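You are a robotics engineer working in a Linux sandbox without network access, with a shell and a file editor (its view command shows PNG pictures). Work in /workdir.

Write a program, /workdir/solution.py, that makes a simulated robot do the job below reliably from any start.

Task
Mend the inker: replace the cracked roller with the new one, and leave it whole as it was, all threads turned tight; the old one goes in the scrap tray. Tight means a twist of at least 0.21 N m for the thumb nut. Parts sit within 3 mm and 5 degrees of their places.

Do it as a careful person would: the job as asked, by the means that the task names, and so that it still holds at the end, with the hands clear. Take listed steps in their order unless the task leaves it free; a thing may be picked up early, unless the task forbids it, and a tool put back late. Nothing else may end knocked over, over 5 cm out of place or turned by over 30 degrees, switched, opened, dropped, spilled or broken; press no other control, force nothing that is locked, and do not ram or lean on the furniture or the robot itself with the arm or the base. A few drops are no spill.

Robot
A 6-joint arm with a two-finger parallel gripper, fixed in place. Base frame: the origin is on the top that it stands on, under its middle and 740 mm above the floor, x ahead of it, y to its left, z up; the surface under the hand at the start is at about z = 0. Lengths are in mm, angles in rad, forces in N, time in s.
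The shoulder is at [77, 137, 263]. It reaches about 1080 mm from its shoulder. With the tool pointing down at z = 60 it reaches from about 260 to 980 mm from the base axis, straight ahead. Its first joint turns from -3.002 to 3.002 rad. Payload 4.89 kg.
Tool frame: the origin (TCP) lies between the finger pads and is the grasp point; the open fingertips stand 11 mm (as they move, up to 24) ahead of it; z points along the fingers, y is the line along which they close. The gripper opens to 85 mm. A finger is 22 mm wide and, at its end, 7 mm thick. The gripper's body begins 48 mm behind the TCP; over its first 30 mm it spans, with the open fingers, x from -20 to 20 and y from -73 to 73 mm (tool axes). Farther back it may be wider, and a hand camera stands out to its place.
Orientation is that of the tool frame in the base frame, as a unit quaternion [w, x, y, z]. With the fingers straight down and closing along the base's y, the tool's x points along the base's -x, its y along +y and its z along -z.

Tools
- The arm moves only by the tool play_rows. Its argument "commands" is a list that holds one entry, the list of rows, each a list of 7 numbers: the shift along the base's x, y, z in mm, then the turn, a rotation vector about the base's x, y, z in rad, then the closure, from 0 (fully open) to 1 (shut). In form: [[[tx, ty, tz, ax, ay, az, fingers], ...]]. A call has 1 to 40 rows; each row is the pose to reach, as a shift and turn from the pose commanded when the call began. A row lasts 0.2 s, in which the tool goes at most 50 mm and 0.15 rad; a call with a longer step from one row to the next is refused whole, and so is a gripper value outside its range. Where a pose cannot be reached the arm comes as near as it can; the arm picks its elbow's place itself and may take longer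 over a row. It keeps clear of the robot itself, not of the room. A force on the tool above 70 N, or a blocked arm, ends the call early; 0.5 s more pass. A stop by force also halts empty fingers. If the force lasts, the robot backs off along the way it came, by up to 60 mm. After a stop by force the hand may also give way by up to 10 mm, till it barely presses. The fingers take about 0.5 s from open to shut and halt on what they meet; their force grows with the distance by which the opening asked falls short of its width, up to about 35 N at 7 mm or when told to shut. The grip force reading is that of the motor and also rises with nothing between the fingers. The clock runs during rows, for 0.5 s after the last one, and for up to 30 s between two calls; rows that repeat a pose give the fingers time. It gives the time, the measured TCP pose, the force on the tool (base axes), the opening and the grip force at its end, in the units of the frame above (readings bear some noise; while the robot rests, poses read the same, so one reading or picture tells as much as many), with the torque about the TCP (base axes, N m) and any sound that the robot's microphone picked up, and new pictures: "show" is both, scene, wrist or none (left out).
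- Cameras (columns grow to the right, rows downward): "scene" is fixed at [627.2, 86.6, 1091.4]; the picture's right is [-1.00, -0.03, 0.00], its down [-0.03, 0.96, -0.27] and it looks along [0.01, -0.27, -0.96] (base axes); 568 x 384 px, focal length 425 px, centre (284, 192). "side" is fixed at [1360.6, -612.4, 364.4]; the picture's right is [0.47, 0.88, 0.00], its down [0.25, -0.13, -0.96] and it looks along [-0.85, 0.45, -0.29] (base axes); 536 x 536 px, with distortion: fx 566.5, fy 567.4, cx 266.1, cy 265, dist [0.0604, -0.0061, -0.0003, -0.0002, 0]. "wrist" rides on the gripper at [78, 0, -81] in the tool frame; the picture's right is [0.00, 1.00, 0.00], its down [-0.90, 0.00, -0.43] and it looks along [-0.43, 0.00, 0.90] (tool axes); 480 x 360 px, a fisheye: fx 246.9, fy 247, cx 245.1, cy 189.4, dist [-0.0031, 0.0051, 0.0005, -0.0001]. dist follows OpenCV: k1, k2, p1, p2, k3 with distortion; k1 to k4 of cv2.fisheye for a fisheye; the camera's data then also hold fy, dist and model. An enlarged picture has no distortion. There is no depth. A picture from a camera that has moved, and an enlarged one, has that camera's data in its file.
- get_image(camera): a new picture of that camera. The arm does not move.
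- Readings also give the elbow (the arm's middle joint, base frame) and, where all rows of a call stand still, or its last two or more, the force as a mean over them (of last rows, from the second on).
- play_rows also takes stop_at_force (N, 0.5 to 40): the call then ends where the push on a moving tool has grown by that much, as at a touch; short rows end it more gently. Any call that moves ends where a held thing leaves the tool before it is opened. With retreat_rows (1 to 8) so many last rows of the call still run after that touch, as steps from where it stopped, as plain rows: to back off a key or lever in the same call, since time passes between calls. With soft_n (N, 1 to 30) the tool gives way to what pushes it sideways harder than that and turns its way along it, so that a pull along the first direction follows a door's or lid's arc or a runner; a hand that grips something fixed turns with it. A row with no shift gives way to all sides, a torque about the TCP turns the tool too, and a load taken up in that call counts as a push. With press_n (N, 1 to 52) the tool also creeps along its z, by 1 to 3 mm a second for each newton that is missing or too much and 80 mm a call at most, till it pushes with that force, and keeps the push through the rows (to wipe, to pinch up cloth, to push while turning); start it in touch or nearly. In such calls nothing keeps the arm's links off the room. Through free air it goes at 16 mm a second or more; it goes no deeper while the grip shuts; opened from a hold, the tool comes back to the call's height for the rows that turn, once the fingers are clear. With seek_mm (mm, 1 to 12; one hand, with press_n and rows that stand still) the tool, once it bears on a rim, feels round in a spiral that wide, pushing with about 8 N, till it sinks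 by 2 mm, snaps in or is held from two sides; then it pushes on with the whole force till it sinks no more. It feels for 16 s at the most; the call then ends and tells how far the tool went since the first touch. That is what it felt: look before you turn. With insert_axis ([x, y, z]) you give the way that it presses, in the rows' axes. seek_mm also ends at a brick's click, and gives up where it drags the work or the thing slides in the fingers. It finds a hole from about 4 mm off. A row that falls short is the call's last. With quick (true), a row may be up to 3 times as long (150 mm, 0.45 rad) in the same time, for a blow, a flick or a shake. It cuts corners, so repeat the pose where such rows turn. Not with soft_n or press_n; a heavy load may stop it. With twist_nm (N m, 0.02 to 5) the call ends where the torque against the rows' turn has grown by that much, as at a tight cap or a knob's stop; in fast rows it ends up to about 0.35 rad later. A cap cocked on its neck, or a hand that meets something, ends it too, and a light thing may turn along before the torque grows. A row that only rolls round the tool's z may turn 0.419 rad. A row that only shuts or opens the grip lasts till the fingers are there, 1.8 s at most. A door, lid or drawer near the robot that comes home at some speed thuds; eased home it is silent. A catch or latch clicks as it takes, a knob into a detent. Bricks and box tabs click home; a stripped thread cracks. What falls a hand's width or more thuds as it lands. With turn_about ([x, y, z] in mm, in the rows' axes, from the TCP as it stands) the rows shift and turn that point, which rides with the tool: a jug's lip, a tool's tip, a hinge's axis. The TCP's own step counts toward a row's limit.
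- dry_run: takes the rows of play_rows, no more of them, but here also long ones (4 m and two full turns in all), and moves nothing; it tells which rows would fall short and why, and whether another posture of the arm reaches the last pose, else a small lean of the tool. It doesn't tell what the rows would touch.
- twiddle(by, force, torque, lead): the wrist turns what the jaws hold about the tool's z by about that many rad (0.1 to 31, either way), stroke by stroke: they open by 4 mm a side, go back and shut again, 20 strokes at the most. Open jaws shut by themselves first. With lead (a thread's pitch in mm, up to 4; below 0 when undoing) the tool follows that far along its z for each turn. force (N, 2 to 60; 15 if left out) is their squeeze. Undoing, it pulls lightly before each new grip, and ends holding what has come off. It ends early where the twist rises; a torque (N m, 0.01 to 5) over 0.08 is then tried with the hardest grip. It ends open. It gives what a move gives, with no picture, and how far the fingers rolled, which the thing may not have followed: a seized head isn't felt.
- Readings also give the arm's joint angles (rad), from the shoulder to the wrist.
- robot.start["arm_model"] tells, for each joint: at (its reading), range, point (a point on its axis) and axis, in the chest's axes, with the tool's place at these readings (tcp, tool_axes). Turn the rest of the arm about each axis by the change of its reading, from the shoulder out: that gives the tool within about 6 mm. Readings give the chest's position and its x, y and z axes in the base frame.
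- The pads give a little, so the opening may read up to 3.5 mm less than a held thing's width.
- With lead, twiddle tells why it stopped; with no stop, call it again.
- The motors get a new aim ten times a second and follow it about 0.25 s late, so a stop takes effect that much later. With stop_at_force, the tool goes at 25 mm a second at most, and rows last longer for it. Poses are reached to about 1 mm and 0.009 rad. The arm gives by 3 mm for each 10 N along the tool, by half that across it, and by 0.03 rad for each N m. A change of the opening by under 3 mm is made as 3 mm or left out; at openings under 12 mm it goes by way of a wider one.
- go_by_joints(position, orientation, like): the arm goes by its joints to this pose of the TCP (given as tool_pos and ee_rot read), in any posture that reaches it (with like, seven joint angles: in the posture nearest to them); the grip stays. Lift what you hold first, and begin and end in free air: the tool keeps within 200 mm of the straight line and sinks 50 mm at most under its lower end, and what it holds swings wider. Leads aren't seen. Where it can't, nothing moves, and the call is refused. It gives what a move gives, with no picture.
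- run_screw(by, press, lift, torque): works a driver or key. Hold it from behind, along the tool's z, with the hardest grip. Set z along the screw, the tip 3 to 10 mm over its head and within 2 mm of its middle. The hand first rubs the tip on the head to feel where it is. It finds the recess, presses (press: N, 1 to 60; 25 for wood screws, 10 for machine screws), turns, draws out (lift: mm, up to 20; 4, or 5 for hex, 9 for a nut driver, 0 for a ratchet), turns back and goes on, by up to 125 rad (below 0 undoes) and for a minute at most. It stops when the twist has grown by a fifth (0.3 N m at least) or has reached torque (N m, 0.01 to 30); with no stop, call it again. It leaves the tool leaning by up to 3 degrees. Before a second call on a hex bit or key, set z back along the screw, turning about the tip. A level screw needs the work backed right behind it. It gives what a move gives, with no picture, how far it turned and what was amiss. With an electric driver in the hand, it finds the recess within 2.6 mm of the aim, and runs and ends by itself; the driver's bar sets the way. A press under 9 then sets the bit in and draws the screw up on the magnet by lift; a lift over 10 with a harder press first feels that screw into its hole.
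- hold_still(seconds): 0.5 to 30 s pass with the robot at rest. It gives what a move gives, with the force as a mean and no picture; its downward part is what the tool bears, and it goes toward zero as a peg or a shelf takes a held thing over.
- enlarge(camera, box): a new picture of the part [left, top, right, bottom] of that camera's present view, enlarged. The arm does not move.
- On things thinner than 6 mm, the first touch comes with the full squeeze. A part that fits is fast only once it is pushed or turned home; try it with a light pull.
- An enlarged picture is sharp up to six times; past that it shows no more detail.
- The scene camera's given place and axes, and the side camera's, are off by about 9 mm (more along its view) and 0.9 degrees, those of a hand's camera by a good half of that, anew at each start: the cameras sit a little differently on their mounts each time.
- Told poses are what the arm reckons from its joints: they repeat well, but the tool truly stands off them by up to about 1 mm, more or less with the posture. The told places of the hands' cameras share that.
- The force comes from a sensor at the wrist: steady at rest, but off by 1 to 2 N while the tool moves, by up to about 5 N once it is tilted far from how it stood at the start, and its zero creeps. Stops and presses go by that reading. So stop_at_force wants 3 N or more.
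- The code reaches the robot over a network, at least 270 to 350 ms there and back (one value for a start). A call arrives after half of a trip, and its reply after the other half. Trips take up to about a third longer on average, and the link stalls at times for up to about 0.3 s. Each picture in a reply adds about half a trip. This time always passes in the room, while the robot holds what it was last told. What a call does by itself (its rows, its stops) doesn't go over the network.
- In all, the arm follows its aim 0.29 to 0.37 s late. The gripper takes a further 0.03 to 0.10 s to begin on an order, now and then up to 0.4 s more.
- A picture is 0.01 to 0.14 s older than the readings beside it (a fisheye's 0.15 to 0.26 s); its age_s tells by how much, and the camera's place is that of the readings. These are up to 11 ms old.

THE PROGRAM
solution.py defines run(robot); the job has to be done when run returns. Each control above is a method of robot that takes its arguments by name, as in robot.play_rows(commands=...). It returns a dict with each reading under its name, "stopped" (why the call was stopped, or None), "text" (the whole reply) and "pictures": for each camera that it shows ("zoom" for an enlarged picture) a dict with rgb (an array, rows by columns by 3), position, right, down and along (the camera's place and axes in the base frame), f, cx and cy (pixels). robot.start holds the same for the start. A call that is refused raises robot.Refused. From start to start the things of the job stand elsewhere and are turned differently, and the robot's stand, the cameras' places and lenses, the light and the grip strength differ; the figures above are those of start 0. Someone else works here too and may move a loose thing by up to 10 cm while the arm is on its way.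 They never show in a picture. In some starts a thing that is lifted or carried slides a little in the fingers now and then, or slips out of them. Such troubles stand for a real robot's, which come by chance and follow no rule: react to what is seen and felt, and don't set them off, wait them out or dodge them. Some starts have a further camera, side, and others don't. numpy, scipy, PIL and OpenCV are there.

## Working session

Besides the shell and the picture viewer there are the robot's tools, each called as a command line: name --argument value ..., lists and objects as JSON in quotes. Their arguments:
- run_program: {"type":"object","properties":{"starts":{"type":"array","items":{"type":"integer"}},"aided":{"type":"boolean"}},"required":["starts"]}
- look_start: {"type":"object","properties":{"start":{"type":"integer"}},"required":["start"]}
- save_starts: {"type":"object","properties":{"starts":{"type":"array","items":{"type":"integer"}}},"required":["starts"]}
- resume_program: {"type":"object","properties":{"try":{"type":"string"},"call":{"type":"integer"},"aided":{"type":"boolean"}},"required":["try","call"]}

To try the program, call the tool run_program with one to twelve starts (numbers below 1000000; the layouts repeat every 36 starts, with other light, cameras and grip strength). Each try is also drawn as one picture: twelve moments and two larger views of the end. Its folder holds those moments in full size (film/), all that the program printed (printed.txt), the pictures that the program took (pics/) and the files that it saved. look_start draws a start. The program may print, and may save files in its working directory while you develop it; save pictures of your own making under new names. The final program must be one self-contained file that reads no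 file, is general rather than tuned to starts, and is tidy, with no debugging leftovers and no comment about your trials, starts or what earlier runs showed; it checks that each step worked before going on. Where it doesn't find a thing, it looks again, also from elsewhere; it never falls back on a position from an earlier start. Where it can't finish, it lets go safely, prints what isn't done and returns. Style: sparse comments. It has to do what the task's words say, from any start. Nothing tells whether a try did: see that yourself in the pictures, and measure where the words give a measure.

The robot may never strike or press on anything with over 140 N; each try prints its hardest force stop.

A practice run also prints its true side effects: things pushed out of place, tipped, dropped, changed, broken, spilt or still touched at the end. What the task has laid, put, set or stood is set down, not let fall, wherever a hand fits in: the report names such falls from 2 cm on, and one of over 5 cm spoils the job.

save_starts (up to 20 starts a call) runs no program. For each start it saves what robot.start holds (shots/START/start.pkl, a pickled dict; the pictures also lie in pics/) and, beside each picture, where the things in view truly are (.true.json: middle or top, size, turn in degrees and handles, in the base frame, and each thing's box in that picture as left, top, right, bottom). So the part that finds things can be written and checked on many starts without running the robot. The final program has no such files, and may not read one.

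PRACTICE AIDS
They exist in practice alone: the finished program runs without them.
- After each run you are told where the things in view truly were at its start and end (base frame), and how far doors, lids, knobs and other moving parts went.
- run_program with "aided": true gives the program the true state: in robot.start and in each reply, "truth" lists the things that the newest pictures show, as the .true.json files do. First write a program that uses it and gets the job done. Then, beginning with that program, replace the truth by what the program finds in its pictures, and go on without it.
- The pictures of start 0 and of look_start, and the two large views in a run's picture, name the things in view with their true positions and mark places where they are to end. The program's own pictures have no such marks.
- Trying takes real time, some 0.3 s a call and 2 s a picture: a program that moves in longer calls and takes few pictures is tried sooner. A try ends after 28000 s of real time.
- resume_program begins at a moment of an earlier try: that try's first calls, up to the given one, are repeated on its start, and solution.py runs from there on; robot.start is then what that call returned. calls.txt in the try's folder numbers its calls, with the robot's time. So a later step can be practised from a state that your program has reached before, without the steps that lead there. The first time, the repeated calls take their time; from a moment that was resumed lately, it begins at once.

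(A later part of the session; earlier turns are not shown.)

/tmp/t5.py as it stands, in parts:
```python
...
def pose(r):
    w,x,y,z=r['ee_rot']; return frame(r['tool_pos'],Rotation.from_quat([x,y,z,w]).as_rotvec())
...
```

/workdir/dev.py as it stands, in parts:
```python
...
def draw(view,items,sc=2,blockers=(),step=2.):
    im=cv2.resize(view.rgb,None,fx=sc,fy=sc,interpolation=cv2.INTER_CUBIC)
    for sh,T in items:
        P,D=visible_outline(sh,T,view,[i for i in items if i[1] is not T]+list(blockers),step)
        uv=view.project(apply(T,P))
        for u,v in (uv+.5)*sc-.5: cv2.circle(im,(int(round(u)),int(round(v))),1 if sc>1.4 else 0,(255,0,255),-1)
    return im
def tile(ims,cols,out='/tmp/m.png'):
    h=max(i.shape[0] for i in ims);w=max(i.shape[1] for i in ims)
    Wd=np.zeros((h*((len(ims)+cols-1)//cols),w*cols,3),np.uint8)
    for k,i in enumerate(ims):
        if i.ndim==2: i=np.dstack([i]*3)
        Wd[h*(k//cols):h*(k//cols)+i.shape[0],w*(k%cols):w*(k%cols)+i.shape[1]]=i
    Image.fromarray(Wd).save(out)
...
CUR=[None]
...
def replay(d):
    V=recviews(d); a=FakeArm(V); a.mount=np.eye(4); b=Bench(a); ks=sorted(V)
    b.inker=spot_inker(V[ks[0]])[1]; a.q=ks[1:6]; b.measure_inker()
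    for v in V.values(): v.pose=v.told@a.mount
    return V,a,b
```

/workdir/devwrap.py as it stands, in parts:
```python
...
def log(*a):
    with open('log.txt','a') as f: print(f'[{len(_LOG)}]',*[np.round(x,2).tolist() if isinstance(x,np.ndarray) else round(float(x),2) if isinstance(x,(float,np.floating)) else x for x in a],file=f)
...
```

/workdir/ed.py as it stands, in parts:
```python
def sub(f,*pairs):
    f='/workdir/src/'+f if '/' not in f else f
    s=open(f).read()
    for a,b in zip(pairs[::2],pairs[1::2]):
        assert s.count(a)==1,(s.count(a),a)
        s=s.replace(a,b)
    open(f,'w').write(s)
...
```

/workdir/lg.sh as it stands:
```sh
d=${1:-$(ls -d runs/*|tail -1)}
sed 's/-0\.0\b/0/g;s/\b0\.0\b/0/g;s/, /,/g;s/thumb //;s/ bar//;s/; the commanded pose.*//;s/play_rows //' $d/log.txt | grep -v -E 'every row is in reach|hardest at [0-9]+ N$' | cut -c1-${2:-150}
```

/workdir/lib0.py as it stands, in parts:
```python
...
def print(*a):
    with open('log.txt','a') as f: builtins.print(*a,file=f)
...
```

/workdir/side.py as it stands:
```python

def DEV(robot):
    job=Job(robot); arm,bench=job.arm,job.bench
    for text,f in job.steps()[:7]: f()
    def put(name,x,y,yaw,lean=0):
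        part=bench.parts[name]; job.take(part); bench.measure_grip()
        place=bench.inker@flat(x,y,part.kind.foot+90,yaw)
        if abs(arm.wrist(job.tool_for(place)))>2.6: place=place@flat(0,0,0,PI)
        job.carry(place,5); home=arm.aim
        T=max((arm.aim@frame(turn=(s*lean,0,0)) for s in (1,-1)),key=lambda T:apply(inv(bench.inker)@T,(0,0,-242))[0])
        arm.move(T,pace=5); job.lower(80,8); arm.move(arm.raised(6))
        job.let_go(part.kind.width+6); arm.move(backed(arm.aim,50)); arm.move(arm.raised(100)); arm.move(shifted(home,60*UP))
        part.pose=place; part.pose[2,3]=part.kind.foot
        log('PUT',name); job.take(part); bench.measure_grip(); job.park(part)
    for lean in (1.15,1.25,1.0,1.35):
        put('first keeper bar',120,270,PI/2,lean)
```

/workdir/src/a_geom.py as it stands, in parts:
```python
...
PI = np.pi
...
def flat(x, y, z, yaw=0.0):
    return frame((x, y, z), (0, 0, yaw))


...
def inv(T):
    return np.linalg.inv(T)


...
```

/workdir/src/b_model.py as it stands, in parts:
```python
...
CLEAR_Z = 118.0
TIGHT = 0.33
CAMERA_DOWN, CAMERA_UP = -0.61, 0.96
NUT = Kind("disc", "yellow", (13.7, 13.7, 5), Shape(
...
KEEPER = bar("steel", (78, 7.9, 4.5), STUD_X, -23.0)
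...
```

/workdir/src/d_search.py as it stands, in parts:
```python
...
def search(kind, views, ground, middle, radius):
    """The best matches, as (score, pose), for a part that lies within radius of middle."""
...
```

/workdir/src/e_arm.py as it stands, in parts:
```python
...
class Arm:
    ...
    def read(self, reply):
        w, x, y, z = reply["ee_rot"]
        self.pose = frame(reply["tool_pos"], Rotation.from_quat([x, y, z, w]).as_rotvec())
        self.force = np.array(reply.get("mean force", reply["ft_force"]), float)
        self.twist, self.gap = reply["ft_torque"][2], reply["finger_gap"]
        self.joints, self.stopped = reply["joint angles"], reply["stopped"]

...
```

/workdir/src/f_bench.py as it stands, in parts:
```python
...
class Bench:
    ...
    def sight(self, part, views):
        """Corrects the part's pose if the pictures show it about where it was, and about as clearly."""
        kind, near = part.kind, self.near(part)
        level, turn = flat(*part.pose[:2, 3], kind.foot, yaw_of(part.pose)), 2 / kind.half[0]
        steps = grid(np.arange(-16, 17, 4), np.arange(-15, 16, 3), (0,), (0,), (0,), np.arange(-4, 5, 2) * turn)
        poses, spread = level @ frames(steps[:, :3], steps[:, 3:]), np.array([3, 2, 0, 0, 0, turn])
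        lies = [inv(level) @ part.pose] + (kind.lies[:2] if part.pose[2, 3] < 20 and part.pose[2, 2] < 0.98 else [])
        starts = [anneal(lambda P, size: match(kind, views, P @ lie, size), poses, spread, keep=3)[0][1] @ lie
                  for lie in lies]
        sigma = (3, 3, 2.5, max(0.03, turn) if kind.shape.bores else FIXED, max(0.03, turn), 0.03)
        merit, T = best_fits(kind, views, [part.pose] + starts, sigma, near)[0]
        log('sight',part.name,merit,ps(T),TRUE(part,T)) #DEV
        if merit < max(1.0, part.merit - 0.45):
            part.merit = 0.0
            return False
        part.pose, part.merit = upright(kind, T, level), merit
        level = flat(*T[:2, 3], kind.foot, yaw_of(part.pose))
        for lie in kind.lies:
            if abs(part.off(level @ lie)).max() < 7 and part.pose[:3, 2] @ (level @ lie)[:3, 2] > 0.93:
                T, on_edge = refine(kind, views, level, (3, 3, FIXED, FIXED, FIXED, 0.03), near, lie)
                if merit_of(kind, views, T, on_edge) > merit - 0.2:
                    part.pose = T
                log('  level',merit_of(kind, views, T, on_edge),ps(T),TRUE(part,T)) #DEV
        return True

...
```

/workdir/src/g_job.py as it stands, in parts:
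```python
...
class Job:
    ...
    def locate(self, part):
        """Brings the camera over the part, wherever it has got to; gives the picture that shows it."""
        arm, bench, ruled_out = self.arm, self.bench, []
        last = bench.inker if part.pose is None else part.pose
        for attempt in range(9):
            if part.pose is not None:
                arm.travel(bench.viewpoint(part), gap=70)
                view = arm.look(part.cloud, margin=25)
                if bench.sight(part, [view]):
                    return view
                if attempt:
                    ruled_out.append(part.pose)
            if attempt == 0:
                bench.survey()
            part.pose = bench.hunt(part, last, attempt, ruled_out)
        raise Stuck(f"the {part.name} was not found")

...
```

```bash
cd /workdir && cat dev.py; ls runs/020_start0/pics | sed -n 1,200p | tr '\n' ' ' | cut -c1-1500
```

```text
import json,glob,pickle,sys
import numpy as np, cv2
from PIL import Image
def loadpic(f):
    f=f.replace('.png','')
    d=json.load(open(f+'.json')); d['rgb']=np.array(Image.open(f+'.png').convert('RGB')); return d
def draw(view,items,sc=2,blockers=(),step=2.):
    im=cv2.resize(view.rgb,None,fx=sc,fy=sc,interpolation=cv2.INTER_CUBIC)
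    for sh,T in items:
        P,D=visible_outline(sh,T,view,[i for i in items if i[1] is not T]+list(blockers),step)
        uv=view.project(apply(T,P))
        for u,v in (uv+.5)*sc-.5: cv2.circle(im,(int(round(u)),int(round(v))),1 if sc>1.4 else 0,(255,0,255),-1)
    return im
def tile(ims,cols,out='/tmp/m.png'):
    h=max(i.shape[0] for i in ims);w=max(i.shape[1] for i in ims)
    Wd=np.zeros((h*((len(ims)+cols-1)//cols),w*cols,3),np.uint8)
    for k,i in enumerate(ims):
        if i.ndim==2: i=np.dstack([i]*3)
        Wd[h*(k//cols):h*(k//cols)+i.shape[0],w*(k%cols):w*(k%cols)+i.shape[1]]=i
    Image.fromarray(Wd).save(out)
def truth0(s):
    T={}
    for f in sorted(glob.glob(f'/workdir/shots/{s}/pics/*.true.json')):
        for t in json.load(open(f))['things']: T[t['name']]=t
    return T
def true_inker(s):
    t=truth0(s%36)['copper rider']; th=np.radians(t['yaw']-90); R=flat(0,0,0,th)
    q=np.round(apply(inv(R),t['centre'])/10)*10; q[2]=0
    return R@frame(q)
for _f in sorted(glob.glob('/workdir/src/*.py')): exec(compile(open(_f).read(),_f,'exec'))
def loadrec(d):
    st,L=pickle.load(open(d+'/rec.pkl','rb'))
    for n,k,r in L:
        for p in r['pictures'].values(): p['rgb']=cv2.imdecode(p['rgb'],1)
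    return st,L
def recviews(d,mount=np.eye(4)):
    st,L=loadrec(d)
    class R: start=st
    a=Arm(R); V={}; gap=85
    for i,(n,k,r) in enumerate(L):
        gap=r.get('finger_gap',gap)
        for c,p in r['pictures'].items():
            if k.get('camera')!='wrist': continue
            v=View(p,mount); v.tool=v.told@inv(a.camera); v.hand=[(hand_shape(gap,False),v.tool)]; v.truth=r.get('truth',[]); v.gap=gap; V[i+1]=v
    return V
def ps(T): return f'({T[0,3]:.1f},{T[1,3]:.1f},{T[2,3]:.1f} y{np.degrees(yaw_of(T)):.2f} p{np.degrees(np.arcsin(T[2,0])):.1f} r{np.degrees(np.arcsin(np.clip(T[2,1],-1,1))):.1f}{" FLIP" if T[2,2]<-.2 else ""})'
def log(*a): print(*[np.round(x,2).tolist() if isinstance(x,np.ndarray) else round(float(x),2) if isinstance(x,(float,np.floating)) else x for x in a])
CUR=[None]
def TRUE(part,T):
    c=[t for t in (CUR[0].truth if CUR[0] else []) if part.name.endswith(t['name']) and 'centre' in t]
    if not c: return ''
    p=apply(T,(0,0,-1.5 if part.kind is NUT else 0))
    t=min(c,key=lambda t:np.linalg.norm(p-t['centre']))
    return f"ERR {(p-t['centre']).round(1).tolist()} t{t['tilt']}"
class FakeArm:
    def __init__(s,V): s.V=V; s.q=[]; s.base=np.zeros(2)
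    def look(s,*a,**k):
        v=s.V[s.q.pop(0)]; v.pose=v.told@s.mount; s.pose=v.tool; CUR[0]=v; return v
    def travel(s,*a,**k): pass
    def wrist(s,T): return 0
    def yaw_for(s,*a): return 0
def replay(d):
    V=recviews(d); a=FakeArm(V); a.mount=np.eye(4); b=Bench(a); ks=sorted(V)
    b.inker=spot_inker(V[ks[0]])[1]; a.q=ks[1:6]; b.measure_inker()
    for v in V.values(): v.pose=v.told@a.mount
    return V,a,b
000_scene.json 000_scene.png 000_side.json 000_side.png 000_wrist.json 000_wrist.png 003_wrist.json 003_wrist.png 005_zoom.json 005_zoom.png 009_zoom.json 009_zoom.png 012_zoom.json 012_zoom.png 014_zoom.json 014_zoom.png 017_zoom.json 017_zoom.png 020_wrist.json 020_wrist.png 087_zoom.json 087_zoom.png 092_zoom.json 092_zoom.png 099_zoom.json 099_zoom.png 159_zoom.json 159_zoom.png 163_zoom.json 163_zoom.png 169_zoom.json 169_zoom.png 173_wrist.json 173_wrist.png 182_zoom.json 182_zoom.png 185_zoom.json 185_zoom.png 192_zoom.json 192_zoom.png 200_zoom.json 200_zoom.png 203_zoom.json 203_zoom.png 216_zoom.json 216_zoom.png 218_wrist.json 218_wrist.png 220_wrist.json 220_wrist.png 222_wrist.json 222_wrist.png 226_zoom.json 226_zoom.png 230_zoom.json 230_zoom.png 235_zoom.json 235_zoom.png 239_zoom.json 239_zoom.png 245_zoom.json 245_zoom.png 248_zoom.json 248_zoom.png 252_zoom.json 252_zoom.png 258_zoom.json 258_zoom.png 260_zoom.json 260_zoom.png 274_zoom.json 274_zoom.png 278_zoom.json 278_zoom.png 287_zoom.json 287_zoom.png 291_zoom.json 291_zoom.png 295_zoom.json 295_zoom.png 305_zoom.json 305_zoom.png 308_zoom.json 308_zoom.png 318_zoom.json 318_zoom.png 321_zoom.json 321_zoom.png 330_zoom.json 330_zoom.png 333_zoom.json 333_zoom.png 
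```

```bash
cd /workdir && cat > /tmp/t1.py <<'EOF'
exec(open('/workdir/dev.py').read())
V,a,b=replay('runs/020_start0')
print([k for k in V if k>225])
ims=[]
for k,T in ((234,flat(411.8,72.9,4.7,np.radians(128.2))),(238,flat(410.1,75.1,3.3,np.radians(127.9))),(246,flat(412.9,76.4,0.9,np.radians(128.7)))):
    ims.append(draw(V[k],[(KEEPER.shape,T)],sc=0.7))
    print(V[k].rgb.shape)
tile(ims,3)
EOF
python3 /tmp/t1.py
```

```text
calib 6 0.72 (544.6,-191.1,0.0 y45.06 p0.0 r0.0) (1.3,8.2,-0.2 y0.26 p0.6 r-0.2)
[234, 238, 246, 250, 254, 263, 266, 275, 278, 287, 290]
(480, 480, 3)
(480, 480, 3)
(480, 480, 3)
```

View /tmp/m.png

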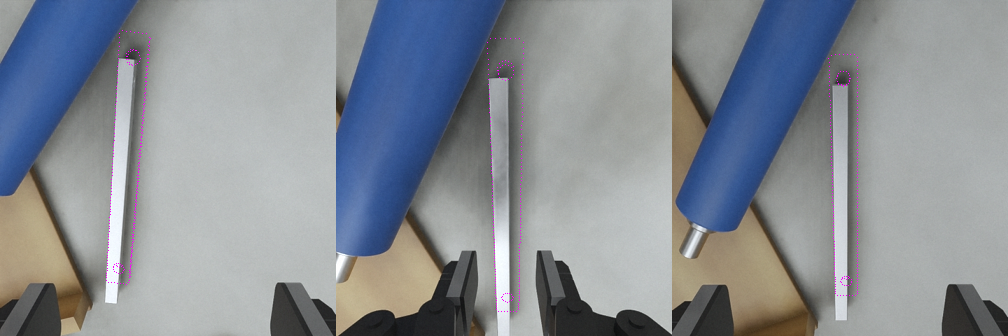

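```bash
cd /workdir && cat > /tmp/st.py <<'EOF'
import re,glob,collections,numpy as np
S=collections.defaultdict(list)
for d in glob.glob('runs/01[45]_*'):
    L=open(d+'/log.txt').read().split('\n'); mode=None
    for l in L:
        if '==' in l: mode='locate'
        if ' plan ' in l: mode='pick'
        if ' closed ' in l or ' pull ' in l: mode='release'
        if 'LOST' in l: mode='lost'
        m=re.search(r'sight (.*?) ([\d.]+) \(([-\d.]+),([-\d.]+),([-\d.]+) .*ERR \[(.*)\]',l)
        if m:
            e=np.array(eval('['+m[6]+']'))
            if np.hypot(*e[:2])<6: S[(m[1].split()[-2:][0] if 'roller' in m[1] else m[1].split()[-1],mode,float(m[5])>35)].append((float(m[2]),float(m[5])))
for k in sorted(S):
    a=np.array(S[k]); print(k,len(a),np.round(np.percentile(a[:,0],[0,5,50]),2),a[:,1].min())
EOF
python3 /tmp/st.py
```

```text
('bar', 'locate', False) 42 [1.59 1.6  1.81] 1.4
('bar', 'locate', True) 1 [1.7 1.7 1.7] 77.4
('bar', 'pick', False) 42 [1.57 1.6  1.7 ] 2.2
('bar', 'pick', True) 1 [1.62 1.62 1.62] 77.6
('bar', 'release', False) 42 [1.59 1.6  1.78] 2.0
('bar', 'release', True) 43 [1.6  1.61 1.68] 76.4
('cracked', 'release', False) 34 [0.95 1.05 1.29] 18.8
('guard', 'locate', False) 22 [1.67 1.69 1.82] 2.0
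('guard', 'pick', False) 22 [1.73 1.77 1.83] 1.7
('guard', 'release', False) 22 [1.69 1.71 1.84] 2.0
('guard', 'release', True) 22 [1.77 1.78 1.86] 85.2
('new', 'locate', False) 21 [1.2  1.47 1.61] 17.3
('new', 'pick', False) 23 [1.39 1.44 1.63] 17.6
('new', 'release', False) 1 [1.6 1.6 1.6] 26.6
('new', 'release', True) 21 [1.55 1.61 1.79] 41.0
('nut', 'locate', False) 45 [1.51 1.57 1.69] 5.5
('nut', 'pick', False) 46 [1.53 1.58 1.66] 6.4
('nut', 'release', False) 44 [1.5  1.58 1.66] 5.8
('rider', 'locate', False) 23 [1.62 1.64 1.68] 12.2
('rider', 'locate', True) 4 [0.96 0.97 1.07] 57.7
('rider', 'pick', False) 26 [1.55 1.57 1.72] 12.8
('rider', 'pick', True) 3 [1.06 1.07 1.2 ] 57.5
('rider', 'release', False) 22 [1.63 1.63 1.68] 12.3
('rider', 'release', True) 23 [1.   1.04 1.16] 56.6
```

```bash
cd /workdir && cat > /tmp/e.py <<'EOF'
from ed import *
sub('g_job.py','''        last = bench.inker if part.pose is None else part.pose
''','''        last = bench.inker if part.pose is None else part.pose
        if part.kind.form != "rod":
            part.merit = CLEAR_MERIT
''')
sub('b_model.py','''TIGHT = 0.33
''','''CLEAR_MERIT = 1.85
TIGHT = 0.33
''')
sub('f_bench.py','''        lies = [inv(level) @ part.pose] + (kind.lies[:2] if part.pose[2, 3] < 20 and part.pose[2, 2] < 0.98 else [])
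''','''        may_tip = part.pose[2, 3] < 20 and (kind.form == "bar" or part.pose[2, 2] < 0.98)
        lies = [inv(level) @ part.pose] + (kind.lies[:2] if may_tip else [])
''','''        if merit < max(1.0, part.merit - 0.45):''','''        if merit < max(1.0, part.merit - 0.45) or T[2, 3] < -2:''')
EOF
PYTHONPATH=. python3 /tmp/e.py; cat > /tmp/t1.py <<'EOF'
exec(open('/workdir/dev.py').read())
V,a,b=replay('runs/020_start0')
p=b.parts['first keeper bar']
for k in (234,246):
    CUR[0]=V[k]; p.pose=b.inker@flat(120,270,4.5,PI/2); p.merit=0
    print(b.sight(p,[V[k]]))
    p.pose=flat(411.8,72.9,4.7,np.radians(128.2)); p.merit=0
    print(b.sight(p,[V[k]]))
EOF
python3 /tmp/t1.py; sh build.sh side.py
```

```text
calib 6 0.72 (544.6,-191.1,0.0 y45.06 p0.0 r0.0) (1.3,8.2,-0.2 y0.26 p0.6 r-0.2)
sight first keeper bar 1.09 (410.7,74.1,3.5 y128.19 p-0.7 r0.2) ERR [-6.3, 13.1, -4.5] t90
  level 1.1 (410.2,74.9,4.5 y128.06 p-0.0 r0.0) ERR [-6.8, 13.9, -3.5] t90
True
sight first keeper bar 1.44 (416.6,60.0,-4.8 y127.96 p0.7 r89.1) ERR [-0.4, -1.0, -12.8] t90
False
sight first keeper bar 1.17 (422.5,73.9,8.2 y127.94 p-0.0 r89.2) ERR [2.5, 10.9, 0.2] t90
  level 1.18 (422.7,73.7,7.9 y127.93 p0.0 r90.0) ERR [2.7, 10.7, -0.1] t90
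True
sight first keeper bar 1.57 (421.7,60.5,-2.3 y127.93 p0.0 r89.8) ERR [1.7, -2.5, -10.3] t90
False
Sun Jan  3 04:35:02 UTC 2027
```

run_program --starts '[0,36,72]' --aided true

```text
start 0: the program crashed; ended at 1057 s after 366 calls; force stops 0; side effects: none; picture: runs/021_start0/film.png
truly, at the start (base frame, mm): damper roller middle [524.0, -211.0, 42.0], turned 135.0 degrees; new roller middle [343.0, 100.0, 24.0], turned 97.0 degrees; copper rider middle [544.0, -191.0, 60.0], turned 135.0 degrees; keeper bar middle [612.0, -259.0, 78.0], turned 135.0 degrees; keeper bar middle [477.0, -123.0, 78.0], turned 135.0 degrees; finger guard middle [591.0, -144.0, 86.0], turned 135.0 degrees; thumb nut middle [659.0, -212.0, 95.0], turned 135.0 degrees; thumb nut middle [523.0, -76.0, 95.0], turned 135.0 degrees; cracked roller middle [565.0, -170.0, 42.0], turned 135.0 degrees; scrap tray inside top [728.0, -445.0, 4.0], turned 135.0 degrees; roller cradle middle [339.0, -18.0, 19.0], turned 151.0 degrees
truly, at the end (base frame, mm): damper roller middle [524.0, -211.0, 42.0], turned 135.0 degrees; new roller middle [477.0, 118.0, 19.0], turned 99.0 degrees; copper rider middle [544.0, -191.0, 60.0], turned 135.0 degrees; keeper bar middle [457.0, 76.0, 8.0], turned -169.0 degrees; keeper bar middle [476.0, -123.0, 78.0], turned 135.0 degrees; finger guard middle [686.0, -50.0, 3.0], turned 135.0 degrees; thumb nut middle [719.0, -173.0, 7.0], turned 23.0 degrees; thumb nut middle [553.0, 15.0, 7.0], turned -78.0 degrees; cracked roller middle [565.0, -170.0, 42.0], turned 135.0 degrees; scrap tray inside top [728.0, -445.0, 4.0], turned 135.0 degrees; roller cradle middle [339.0, -18.0, 19.0], turned 151.0 degrees
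Traceback (most recent call last):
  File "solution.py", line 1602, in run
    try: DEV(REC)
         ~~~^^^^^
  File "solution.py", line 1629, in DEV
    put('first keeper bar',120,270,PI/2,lean)
    ~~~^^^^^^^^^^^^^^^^^^^^^^^^^^^^^^^^^^^^^^
  File "solution.py", line 1627, in put
    log('PUT',name); job.take(part); bench.measure_grip(); job.park(part)
                     ~~~~~~~~^^^^^^
  File "solution.py", line 1112, in take
    view = None if part.untouched else self.locate(part)
                                       ~~~~~~~~~~~^^^^^^
  File "solution.py", line 1107, in locate
    raise Stuck(f"the {part.name} was not found")
<run_path>.Stuck: the first keeper bar was not found

start 36: the program crashed; ended at 790 s after 352 calls; force stops 0; side effects: none; picture: runs/021_start36/film.png
truly, at the start (base frame, mm): damper roller middle [524.0, -211.0, 42.0], turned 135.0 degrees; new roller middle [343.0, 100.0, 24.0], turned 97.0 degrees; copper rider middle [544.0, -191.0, 60.0], turned 135.0 degrees; keeper bar middle [612.0, -259.0, 78.0], turned 135.0 degrees; keeper bar middle [477.0, -123.0, 78.0], turned 135.0 degrees; finger guard middle [591.0, -144.0, 86.0], turned 135.0 degrees; thumb nut middle [659.0, -212.0, 95.0], turned 135.0 degrees; thumb nut middle [523.0, -76.0, 95.0], turned 135.0 degrees; cracked roller middle [565.0, -170.0, 42.0], turned 135.0 degrees; scrap tray inside top [728.0, -445.0, 4.0], turned 135.0 degrees; inker leaflet middle [375.0, -477.0, 133.0], turned 137.0 degrees; roller cradle middle [339.0, -18.0, 19.0], turned 151.0 degrees
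truly, at the end (base frame, mm): damper roller middle [524.0, -211.0, 42.0], turned 135.0 degrees; new roller middle [284.0, 81.0, 24.0], turned 79.0 degrees; copper rider middle [544.0, -191.0, 60.0], turned 135.0 degrees; keeper bar middle [331.0, -45.0, 8.0], turned -150.0 degrees; keeper bar middle [476.0, -123.0, 78.0], turned 135.0 degrees; finger guard middle [689.0, -75.0, 3.0], turned 135.0 degrees; thumb nut middle [720.0, -186.0, 7.0], turned 21.0 degrees; thumb nut middle [566.0, 13.0, 7.0], turned -79.0 degrees; cracked roller middle [565.0, -170.0, 42.0], turned 135.0 degrees; scrap tray inside top [728.0, -445.0, 4.0], turned 135.0 degrees; roller cradle middle [252.0, -38.0, 19.0], turned 118.0 degrees; inker leaflet middle [375.0, -477.0, 133.0], turned 137.0 degrees
Traceback (most recent call last):
  File "solution.py", line 1602, in run
    try: DEV(REC)
         ~~~^^^^^
  File "solution.py", line 1629, in DEV
    put('first keeper bar',120,270,PI/2,lean)
    ~~~^^^^^^^^^^^^^^^^^^^^^^^^^^^^^^^^^^^^^^
  File "solution.py", line 1627, in put
    log('PUT',name); job.take(part); bench.measure_grip(); job.park(part)
                     ~~~~~~~~^^^^^^
  File "solution.py", line 1129, in take
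    raise Stuck(f"the {part.name} could not be picked up")
<run_path>.Stuck: the first keeper bar could not be picked up

start 72: the program crashed; ended at 1193 s after 487 calls; force stops 1, the hardest at 70 N; side effects: none; picture: runs/021_start72/film.png
truly, at the start (base frame, mm): damper roller middle [524.0, -211.0, 42.0], turned 135.0 degrees; new roller middle [343.0, 100.0, 24.0], turned 97.0 degrees; copper rider middle [544.0, -191.0, 60.0], turned 135.0 degrees; keeper bar middle [612.0, -259.0, 78.0], turned 135.0 degrees; keeper bar middle [477.0, -123.0, 78.0], turned 135.0 degrees; finger guard middle [591.0, -144.0, 86.0], turned 135.0 degrees; thumb nut middle [659.0, -212.0, 95.0], turned 135.0 degrees; thumb nut middle [523.0, -76.0, 95.0], turned 135.0 degrees; cracked roller middle [565.0, -170.0, 42.0], turned 135.0 degrees; scrap tray inside top [728.0, -445.0, 4.0], turned 135.0 degrees; roller cradle middle [339.0, -18.0, 19.0], turned 151.0 degrees
truly, at the end (base frame, mm): damper roller middle [524.0, -211.0, 42.0], turned 135.0 degrees; new roller middle [290.0, 83.0, 25.0], turned 83.0 degrees; copper rider middle [544.0, -191.0, 60.0], turned 135.0 degrees; keeper bar middle [354.0, -18.0, 4.0], turned -142.0 degrees; keeper bar middle [477.0, -123.0, 78.0], turned 135.0 degrees; finger guard middle [687.0, -62.0, 3.0], turned 135.0 degrees; thumb nut middle [720.0, -185.0, 7.0], turned 23.0 degrees; thumb nut middle [553.0, 16.0, 7.0], turned -76.0 degrees; cracked roller middle [565.0, -170.0, 42.0], turned 135.0 degrees; scrap tray inside top [728.0, -445.0, 4.0], turned 135.0 degrees; roller cradle middle [279.0, -38.0, 19.0], turned 128.0 degrees
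Traceback (most recent call last):
  File "solution.py", line 1602, in run
    try: DEV(REC)
         ~~~^^^^^
  File "solution.py", line 1629, in DEV
    put('first keeper bar',120,270,PI/2,lean)
    ~~~^^^^^^^^^^^^^^^^^^^^^^^^^^^^^^^^^^^^^^
  File "solution.py", line 1627, in put
    log('PUT',name); job.take(part); bench.measure_grip(); job.park(part)
                     ~~~~~~~~^^^^^^
  File "solution.py", line 1129, in take
    raise Stuck(f"the {part.name} could not be picked up")
<run_path>.Stuck: the first keeper bar could not be picked up
```

```bash
cd /workdir && for d in runs/021_*; do echo "## $d"; sh lg.sh $d 130 | sed -n '/PUT/,$p' | grep -E 'PUT|t[1-9][0-9]|topple|drag|missed|Error|Stuck|limit|hunt' | awk '!(/hunt/ && s[$1]++)' | head -36; done
```

```text
## runs/021_start0
[177] PUT first keeper
[186] hunt first keeper 1.78 (415.9,61.9,4.1 y133.0 p-2.0 r16.7) ERR [-1.1,-1.1,0.1] t0
[230] PUT first keeper
[233] sight first keeper 0.49 (417.6,74.4,6.1 y131.0 p-0.9 r0.2) ERR [9.6,14.4,-5.9] t86
[239] hunt first keeper 1.6 (405.4,59.4,10.7 y119.3 p-5.5 r70.5 FLIP) ERR [-2.6,-0.6,-1.3] t86
[242] sight first keeper 1.07 (407.3,56.8,9.5 y118.4 p-5.0 r-71.3) ERR [-0.7,-3.2,-2.5] t86
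[242] topple (392.4,48.7,37.3 y118.4 p0.0 r0.0 FLIP)
[249] sight first keeper 1.27 (418.8,64.8,7.6 y111.3 p-6.4 r-71.3) ERR [-0.2,-0.2,-4.4] t72
[255] hunt first keeper 1.46 (417.4,65.0,3.1 y112.6 p-9.4 r73.4 FLIP) ERR [-1.6,0,-8.9] t72
[258] sight first keeper 1.5 (421.1,64.7,-2.6 y111.6 p-0.3 r89.6) ERR [2.1,-0.3,-14.6] t72
[262] hunt first keeper 1.2 (553.3,-152.8,79.6 y128.9 p18.5 r0.8) ERR [77.3,-29.8,1.6] t0
[279] hunt first keeper 1.15 (551.3,-152.6,74.7 y130.5 p15.7 r56.6) ERR [75.3,-29.6,-3.3] t0
[286] hunt first keeper 1.58 (420.3,66.8,17.7 y113.4 p-8.1 r70.4 FLIP) ERR [1.3,1.8,5.7] t72
[289] sight first keeper 1.49 (421.2,64.5,-1.6 y111.6 p-0.1 r89.9) ERR [2.2,-0.5,-13.6] t72
[289] topple (405.4,58.3,26.3 y111.6 p0.0 r0.0 FLIP)
[296] sight first keeper 1.6 (441.3,65.9,-1.5 y103.8 p-0.1 r-84.5) ERR [3.3,-5.1,-9.5] t90
[296] topple (424.8,61.8,26.3 y103.8 p0.0 r0.0 FLIP)
[304] sight first keeper 1.32 (461.7,77.5,-0.5 y100.1 p-0.5 r84.6) ERR [4.7,1.5,-8.5] t90
[310] hunt first keeper 1.23 (548.0,-148.8,68.3 y129.4 p9.1 r45.6) ERR [72.0,-25.8,-9.7] t0
[317] hunt first keeper 1.18 (559.7,-162.2,73.4 y131.8 p10.1 r55.5) ERR [83.7,-39.2,-4.6] t0
[324] hunt first keeper 1.5 (494.1,118.0,2.1 y96.3 p4.0 r59.4 FLIP) ERR [37.1,42.0,-5.9] t90
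[327] sight first keeper 0.61 (492.1,117.7,2.2 y96.4 p4.1 r-59.5) ERR [35.1,41.7,-5.8] t90
[331] hunt first keeper 1.26 (692.2,-324.7,14.3 y132.1 p-3.1 r84.1) ERR [216.2,-201.7,-63.7] t0
[338] hunt first keeper 1.08 (553.0,-169.6,93.6 y135.5 p6.2 r-1.1) ERR [77.0,-46.6,15.6] t0
[345] hunt first keeper 1.19 (548.3,-147.9,70.0 y130.1 p8.2 r-23.8) ERR [72.3,-24.9,-8.0] t0
[352] hunt first keeper 1.13 (564.9,-163.5,82.3 y129.7 p14.6 r60.4) ERR [88.9,-40.5,4.3] t0
[359] hunt first keeper 1.4 (280.5,-424.3,-0.2 y16.2 p6.5 r75.7) ERR [-195.5,-301.3,-78.2] t0
[366] hunt first keeper 1.3 (567.6,-146.3,67.0 y134.1 p6.9 r80.0) ERR [91.6,-23.3,-11.0] t0
    log('PUT',name); job.take(part); bench.measure_grip(); job.park(part)
    raise Stuck(f"the {part.name} was not found")
<run_path>.Stuck: the first keeper was not found
## runs/021_start36
[181] PUT first keeper
[226] PUT first keeper
[229] sight first keeper 0.9 (409.6,76.7,7.6 y130.5 p0 r90.0) ERR [-4.4,17.7,-0.4] t90
[235] hunt first keeper 1.59 (411.6,58.5,9.2 y131.3 p-2.0 r69.8 FLIP) ERR [-2.4,-0.5,1.2] t90
[238] sight first keeper 1.63 (415.0,57.9,-1.1 y130.5 p0.3 r89.5) ERR [1.0,-1.1,-9.1] t90
[238] topple (427.9,69.0,26.8 y130.5 p0.0 r0.0 FLIP)
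[245] sight first keeper 1.68 (399.3,46.4,-6.1 y131.4 p0.9 r85.6) ERR [-1.7,-1.6,-14.1] t90
[251] hunt first keeper 1.59 (396.6,47.6,5.7 y132.3 p-2.5 r70.3 FLIP) ERR [-4.4,-0.4,-2.3] t90
[254] sight first keeper 1.68 (402.0,46.6,-1.1 y131.5 p0.1 r89.9) ERR [1.0,-1.4,-9.1] t90
[254] topple (414.7,57.8,26.8 y131.5 p0.0 r0.0 FLIP)
[261] sight first keeper 1.57 (386.8,33.5,-0.2 y140.3 p0.4 r89.5) ERR [-1.2,-1.5,-8.2] t90
[261] topple (397.7,46.6,27.6 y140.3 p0.0 r0.0 FLIP)
[268] sight first keeper 1.35 (380.9,14.9,-0.2 y138.9 p0.4 r87.8) ERR [0.9,-3.1,-8.2] t90
[274] hunt first keeper 1.57 (378.8,15.7,6.2 y139.0 p0.0 r76.9 FLIP) ERR [-1.2,-2.3,-1.8] t90
[277] sight first keeper 1.65 (380.6,16.5,-2.0 y138.8 p-0.3 r-88.5) ERR [0.6,-1.5,-10.0] t90
[277] topple (391.8,29.3,25.9 y138.8 p0.0 r0.0 FLIP)
[284] sight first keeper 1.29 (372.9,-1.2,-2.0 y137.5 p-0.3 r-86.9) ERR [0.9,-2.2,-10.0] t90
[290] hunt first keeper 1.53 (371.7,1.0,6.5 y137.7 p-0.6 r89.4) ERR [-0.3,0,-1.5] t90
[293] sight first keeper 1.63 (375.6,-2.1,0.9 y137.4 p0.1 r89.3) ERR [3.6,-3.1,-7.1] t90
[293] topple (387.2,10.4,28.8 y137.4 p0.0 r0.0 FLIP)
[300] sight first keeper 1.25 (362.7,-14.0,-1.5 y135.2 p-0.5 r89.2) ERR [-1.3,-3.0,-10.5] t103
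[306] hunt first keeper 1.5 (363.5,-11.4,8.7 y135.4 p-0.1 r78.3) ERR [-0.5,-0.4,-0.3] t103
[309] sight first keeper 1.57 (367.0,-18.0,-1.6 y135.0 p-0.3 r89.5) ERR [3.0,-7.0,-10.6] t103
[309] topple (379.0,-6.0,26.3 y135.0 p0.0 r0.0 FLIP)
[316] sight first keeper 1.29 (352.6,-29.3,-0.2 y127.6 p0.4 r88.3) ERR [1.6,-3.3,-8.2] t90
[322] hunt first keeper 1.27 (357.8,-28.7,16.2 y120.6 p14.0 r75.4) ERR [6.8,-2.7,8.2] t90
[325] sight first keeper 1.58 (351.8,-29.6,-1.8 y127.5 p0.9 r86.6) ERR [0.8,-3.6,-9.8] t90
[325] topple (365.3,-19.2,26.1 y127.5 p0.0 r0.0 FLIP)
[332] sight first keeper 0.8 (335.4,-39.2,4.4 y120.6 p2.2 r87.7) ERR [-1.6,-1.2,-3.6] t90
[338] hunt first keeper 1.39 (341.4,-46.0,8.6 y119.9 p3.6 r86.1) ERR [4.4,-8.0,0.6] t90
[341] sight first keeper 1.4 (336.3,-39.2,6.9 y121.0 p0.9 r88.6) ERR [-0.7,-1.2,-1.1] t90
[341]   level 1.35 (336.5,-38.6,7.9 y121.4 p0.0 r-90.0) ERR [-0.5,-0.6,-0.1] t90
[341] topple (351.0,-29.8,35.8 y121.4 p0.0 r0.0 FLIP)
[348] sight first keeper 1.45 (333.3,-43.9,7.0 y119.7 p0.2 r88.9) ERR [-0.7,-0.9,-1.0] t90
[348]   level 1.42 (333.6,-43.7,7.9 y119.7 p0.0 r-90.0) ERR [-0.4,-0.7,-0.1] t90
[348] topple (348.4,-35.2,35.8 y119.7 p0.0 r0.0 FLIP)
## runs/021_start72
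[180] PUT first keeper
[189] hunt first keeper 1.66 (419.2,64.6,2.8 y135.8 p-0.3 r-6.0) ERR [0.2,0.6,-1.2] t0
[234] PUT first keeper
[237] sight first keeper 1.79 (428.7,69.9,3.2 y124.9 p-0.4 r0.2) ERR [0.7,0.9,-0.8] t180
[237]   level 1.77 (428.6,70.0,4.5 y124.9 p0.0 r0) ERR [0.6,1.0,0.5] t180
[241] sight first keeper 1.1 (428.7,69.8,2.8 y124.9 p-0.6 r0.4) ERR [-32.3,47.8,-1.2] t180
[245] sight first keeper 0.82 (428.7,70.1,2.5 y124.9 p0.2 r0.0) ERR [-32.3,48.1,-1.5] t180
[251] hunt first keeper 1.72 (461.1,22.3,4.0 y124.8 p0.8 r12.0) ERR [0.1,0.3,0] t180
[254] sight first keeper 1.77 (462.0,22.5,3.0 y124.9 p-0.7 r0.0) ERR [1.0,0.5,-1.0] t180
[254]   level 1.77 (461.9,22.6,4.5 y124.9 p0.0 r0) ERR [0.9,0.6,0.5] t180
[258] sight first keeper 1.75 (461.8,22.5,4.6 y124.9 p0.6 r0.1) ERR [0.8,0.5,0.6] t180
[258]   level 1.76 (461.7,22.7,4.5 y124.9 p0.0 r0.0) ERR [0.7,0.7,0.5] t180
[263] grip first keeper 1.42 (46.8,0.2,-19.9 y0.1 p0.9 r-0.6) ERR [0.5,0.2,-0.1] t180
[266] grip first keeper 1.4 (46.1,0,-19.5 y0.1 p2.1 r-0.5) ERR [1.5,0.2,0.8] t179
[272] sight first keeper 1.74 (759.9,-313.6,3.4 y135.2 p-0.6 r0) ERR [0.9,0.4,-0.6] t180
[272]   level 1.7 (760.0,-313.7,4.5 y135.2 p0.0 r0.0) ERR [1.0,0.3,0.5] t180
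[275] sight first keeper 1.77 (760.1,-313.9,2.4 y135.2 p-0.8 r0.1) ERR [1.1,0.1,-1.6] t180
[275]   level 1.74 (759.9,-313.8,4.5 y135.2 p0.0 r0.0) ERR [0.9,0.2,0.5] t180
[279] sight first keeper 1.69 (759.9,-313.8,3.4 y135.2 p0.0 r0.2) ERR [0.9,0.2,-0.6] t180
[279]   level 1.65 (759.8,-313.7,4.5 y135.2 p0.0 r0.0) ERR [0.8,0.3,0.5] t180
[284] grip first keeper 1.32 (23.3,0,-20.9 y-0.1 p0.2 r-0.5) ERR [0.4,-0.1,0.1] t180
[286] grip first keeper 1.37 (22.9,0,-20.3 y-0.1 p1.2 r-0.3) ERR [0.9,0.2,0.9] t180
[295] PUT first keeper
[298] sight first keeper 0.98 (427.0,77.6,7.1 y135.4 p0.4 r89.6) ERR [7.0,11.6,3.1] t180
[304] hunt first keeper 1.7 (419.1,65.1,2.9 y135.7 p-0.4 r18.9) ERR [-0.9,-0.9,-1.1] t180
[307] sight first keeper 1.82 (420.6,66.4,2.7 y135.5 p-0.6 r-0.5) ERR [0.6,0.4,-1.3] t180
[307]   level 1.78 (420.5,66.5,4.5 y135.5 p0.0 r0) ERR [0.5,0.5,0.5] t180
[311] sight first keeper 1.76 (420.5,66.4,3.7 y135.5 p-0.2 r-0.4) ERR [0.5,0.4,-0.3] t180
[311]   level 1.74 (420.4,66.4,4.5 y135.5 p0.0 r0) ERR [0.4,0.4,0.5] t180
[316] grip first keeper 1.4 (23.5,-0.1,-21.7 y-0.1 p0.1 r-0.3) ERR [0,0.5,-0.9] t180
[319] grip first keeper 1.37 (23.2,-0.1,-20.3 y0.1 p1.2 r-0.4) ERR [0.3,0.3,0.5] t180
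[325] sight first keeper 1.74 (754.3,-320.1,3.3 y135.4 p-0.5 r0.4) ERR [0.3,0.9,-0.7] t180
[325]   level 1.72 (754.3,-320.1,4.5 y135.4 p0.0 r0.0) ERR [0.3,0.9,0.5] t180
[328] sight first keeper 1.79 (754.9,-320.5,2.4 y135.4 p-0.8 r0.1) ERR [0.9,0.5,-1.6] t180
[328]   level 1.75 (754.8,-320.3,4.5 y135.4 p0.0 r0) ERR [0.8,0.7,0.5] t180
[332] sight first keeper 1.69 (754.7,-320.4,3.5 y135.4 p0 r0.5) ERR [0.7,0.6,-0.5] t180
```

```bash
cd /workdir && sh lg.sh runs/021_start72 170 | sed -n '/^\[340\]/,$p;/^\[34[1-9]\]/,$p' | uniq | grep -v '  level' | awk '!(/hunt/ && s[$1]++)' | head -60
```

```text
[349] PUT first keeper
[352] sight first keeper 0.67 (412.1,73.8,8.1 y135.5 p-0.2 r87.8) ERR [-2.9,17.8,0.1] t90
[354] survey scrap tray 0.78 (731.5,-445.1,22.0 y134.7 p0.0 r0.0)
[354] survey cradle 0.79 (336.5,-15.8,4.0 y151.9 p0.0 r0.0)
[354] survey new roller 0.7 (338.8,104.8,23.1 y97.2 p-3.6 r0)
[358] hunt first keeper 1.67 (412.3,52.3,1.2 y127.2 p-1.4 r69.3 FLIP) ERR [-2.7,-3.7,-6.8] t90
[361] sight first keeper 1.64 (415.4,56.6,0.2 y126.7 p0.1 r89.8) ERR [0.4,0.6,-7.8] t90
[361] topple (429.0,66.8,28.0 y126.7 p0.0 r0.0 FLIP)
[368] sight first keeper 1.66 (399.9,46.3,0.5 y133.5 p0.1 r89.8) ERR [-1.1,0.3,-7.5] t90
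[368] topple (412.2,58.0,28.3 y133.5 p0.0 r0.0 FLIP)
[376] sight first keeper 1.6 (387.5,32.8,2.3 y142.9 p-0.2 r89.5) ERR [-0.5,0.8,-5.7] t90
[376] topple (398.1,46.3,35.8 y142.9 p0.0 r0.0 FLIP)
[384] sight first keeper 1.13 (387.1,31.8,7.5 y141.0 p0 r-89.9) ERR [4.1,8.8,-0.5] t90
[386] survey scrap tray 0.78 (729.6,-442.6,22.0 y134.6 p0.0 r0.0)
[386] survey cradle 0.63 (326.7,-24.5,4.0 y146.9 p0.0 r0.0)
[386] survey new roller 0.71 (302.1,98.6,24.3 y94.3 p-4.5 r0.5)
[390] hunt first keeper 1.52 (382.8,20.0,7.2 y141.4 p-1.5 r68.4 FLIP) ERR [-0.2,-3.0,-0.8] t90
[393] sight first keeper 1.61 (384.6,22.5,2.7 y140.9 p-0.5 r89.5) ERR [1.6,-0.5,-5.3] t90
[393] topple (395.2,35.8,35.8 y140.8 p0.0 r0.0 FLIP)
[400] sight first keeper 1.38 (380.4,12.6,3.8 y139.7 p-0.2 r-89.1) ERR [2.4,-2.4,-4.2] t90
[402] survey scrap tray 0.78 (732.7,-445.8,22.0 y134.6 p0.0 r0.0)
[402] survey cradle 0.57 (312.5,-23.7,4.0 y147.6 p0.0 r0.0)
[402] survey new roller 0.69 (298.7,98.1,23.5 y90.9 p-3.6 r-0.7)
[406] hunt first keeper 1.67 (377.8,15.0,6.4 y140.1 p-0.8 r88.6) ERR [-0.2,0,-1.6] t90
[409] sight first keeper 1.66 (381.4,12.1,3.5 y139.6 p-0.1 r89.1) ERR [3.4,-2.9,-4.5] t90
[409] topple (392.9,24.5,35.8 y139.6 p0.0 r0.0 FLIP)
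[416] sight first keeper 1.07 (381.3,10.9,7.7 y138.1 p-0.4 r89.6) ERR [9.3,4.9,-0.3] t90
[418] survey scrap tray 0.77 (731.8,-445.3,22.0 y134.6 p0.0 r0.0)
[418] survey cradle 0.58 (296.1,-18.3,4.0 y140.0 p0.0 r0.0)
[418] survey new roller 0.69 (297.3,96.2,24.2 y88.6 p-3.6 r-0.6)
[422] hunt first keeper 1.57 (372.8,6.4,6.6 y138.9 p-2.3 r87.6) ERR [0.8,0.4,-1.4] t90
[425] sight first keeper 1.64 (374.3,5.2,2.7 y138.1 p-1.7 r88.0) ERR [2.3,-0.8,-5.3] t90
[425] topple (385.7,17.8,30.5 y138.1 p0.0 r0.0 FLIP)
[432] sight first keeper 1.13 (365.1,-8.5,0.7 y136.4 p-1.0 r88.9) ERR [1.1,-0.5,-7.3] t90
[434] survey scrap tray 0.78 (731.4,-445.2,22.0 y134.6 p0.0 r0.0)
[434] survey cradle 0.5 (285.2,-103.9,4.0 y42.0 p0.0 r0.0)
[434] survey new roller 0.82 (302.5,84.8,35.3 y95.4 p-14.2 r-0.5)
[438] hunt first keeper 1.26 (550.8,-153.9,65.7 y133.8 p3.2 r36.6) ERR [73.8,-30.9,-12.3] t0
[441] sight first keeper 0.75 (559.1,-161.6,65.2 y134.7 p3.4 r36.4) ERR [82.1,-38.6,-12.8] t0
[445] hunt first keeper 1.12 (333.4,-466.0,5.4 y60.9 p2.3 r82.8) ERR [-143.6,-343.0,-72.6] t0
[448] sight first keeper 0.59 (315.8,-474.4,8.1 y63.5 p0.5 r88.9) ERR [-161.2,-351.4,-69.9] t0
[452] hunt first keeper 1.5 (379.9,-21.5,9.3 y136.0 p2.3 r87.7) ERR [15.9,-13.5,1.3] t90
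[456] sight first keeper 1.36 (365.5,-3.3,0.7 y-43.0 p-2.5 r-77.0) ERR [1.5,4.7,-7.3] t90
[456] topple (377.1,9.1,28.6 y137.0 p0.0 r0 FLIP)
[463] sight first keeper 1.55 (357.9,-17.1,7.3 y-47.1 p-0.9 r72.1 FLIP) ERR [-0.1,-0.1,-1.7] t69
[463] topple (370.4,-5.5,35.2 y132.9 p0.0 r0 FLIP)
[470] sight first keeper 1.15 (354.3,-20.4,9.4 y-50.0 p-0.1 r84.5) ERR [2.3,1.6,0.4] t43
[472] survey scrap tray 0.79 (732.3,-446.0,22.0 y134.8 p0.0 r0.0)
[472] survey cradle 0.52 (256.7,-106.9,4.0 y34.4 p0.0 r0.0)
[472] survey new roller 0.82 (298.1,82.2,33.4 y92.5 p-14.2 r0)
[476] hunt first keeper 1.63 (354.0,-20.4,8.4 y129.0 p2.1 r20.6) ERR [2.0,1.6,-0.6] t43
[479] sight first keeper 1.51 (354.8,-20.3,6.0 y-50.0 p0.2 r3.6) ERR [2.8,1.7,-3.0] t43
[480] drag (357.2,-20.8,33.3 y135.1 p0.0 r0.0 FLIP) [30.0,0.04,0] 10.07
[485]   ! stopped in row 3: the force on the tool passed its limit at 70 N (the readings are from after the stop)
[487] Traceback (most recent call last):
  File "solution.py",line 1602,in run
    try: DEV(REC)
         ~~~^^^^^
  File "solution.py",line 1629,in DEV
    put('first keeper',120,270,PI/2,lean)
```

```bash
cd /workdir && python3 - <<'EOF'
import pickle
st,L=pickle.load(open('runs/021_start72/rec.pkl','rb'))
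for n,k,r in L[480:487]:
    print(n,{a:b for a,b in k.items() if a!='commands'},len(k['commands'][0]),k['commands'][0][-1],r.get('tool_pos'),r.get('ft_force'),r.get('stopped'))
EOF
```

```text
play_rows {} 14 [3.19539, -0.27108, -16.87999, -0.0, 0.0, 1.67674, 1.0] [357.2, -20.8, 133.2] [0.1, -0.4, -0.4] None
play_rows {'stop_at_force': 5.0} 24 [0.00681, -0.00379, -93.97, 0.0, 0.0, -0.0, 1.0] [357.9, -21.0, 38.9] [-0.2, -0.4, 0.0] None
play_rows {'stop_at_force': 4} 10 [0.0, 0.0, -14.0, 0.0, 0.0, 0.0, 1.0] [357.7, -21.1, 32.6] [0.1, -0.6, -0.8] stopped in row 7: the force on the tool changed by as much as was asked; the commanded pose now lies on the row's line, as far along as the tool got
play_rows {'stop_at_force': 4} 5 [-0.27412, 0.23116, -7.42, -0.00076, -0.00185, 4e-05, 1.0] [357.8, -21.1, 32.8] [-0.4, -0.4, -0.2] stopped in row 2: the force on the tool changed by as much as was asked; the commanded pose now lies on the row's line, as far along as the tool got
play_rows {'press_n': 5} 11 [29.99997, 0.04173, 0.0, 0.0, 0.0, 0.0, 1.0] [359.5, -20.6, 32.7] [-0.3, -0.5, -1.6] stopped in row 3: the force on the tool passed its limit at 70 N (the readings are from after the stop); the commanded pose is now the measured one
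play_rows {} 4 [0.0, 0.0, 10.0, 0.0, 0.0, 0.0, 1.0] [359.5, -20.7, 42.7] [0.2, -0.7, -0.9] None
play_rows {'stop_at_force': 12} 10 [0.0, 0.0, 60.0, 0.0, 0.0, 0.0, 1.0] [359.0, -20.9, 103.2] [0.0, -0.5, -1.0] None
```

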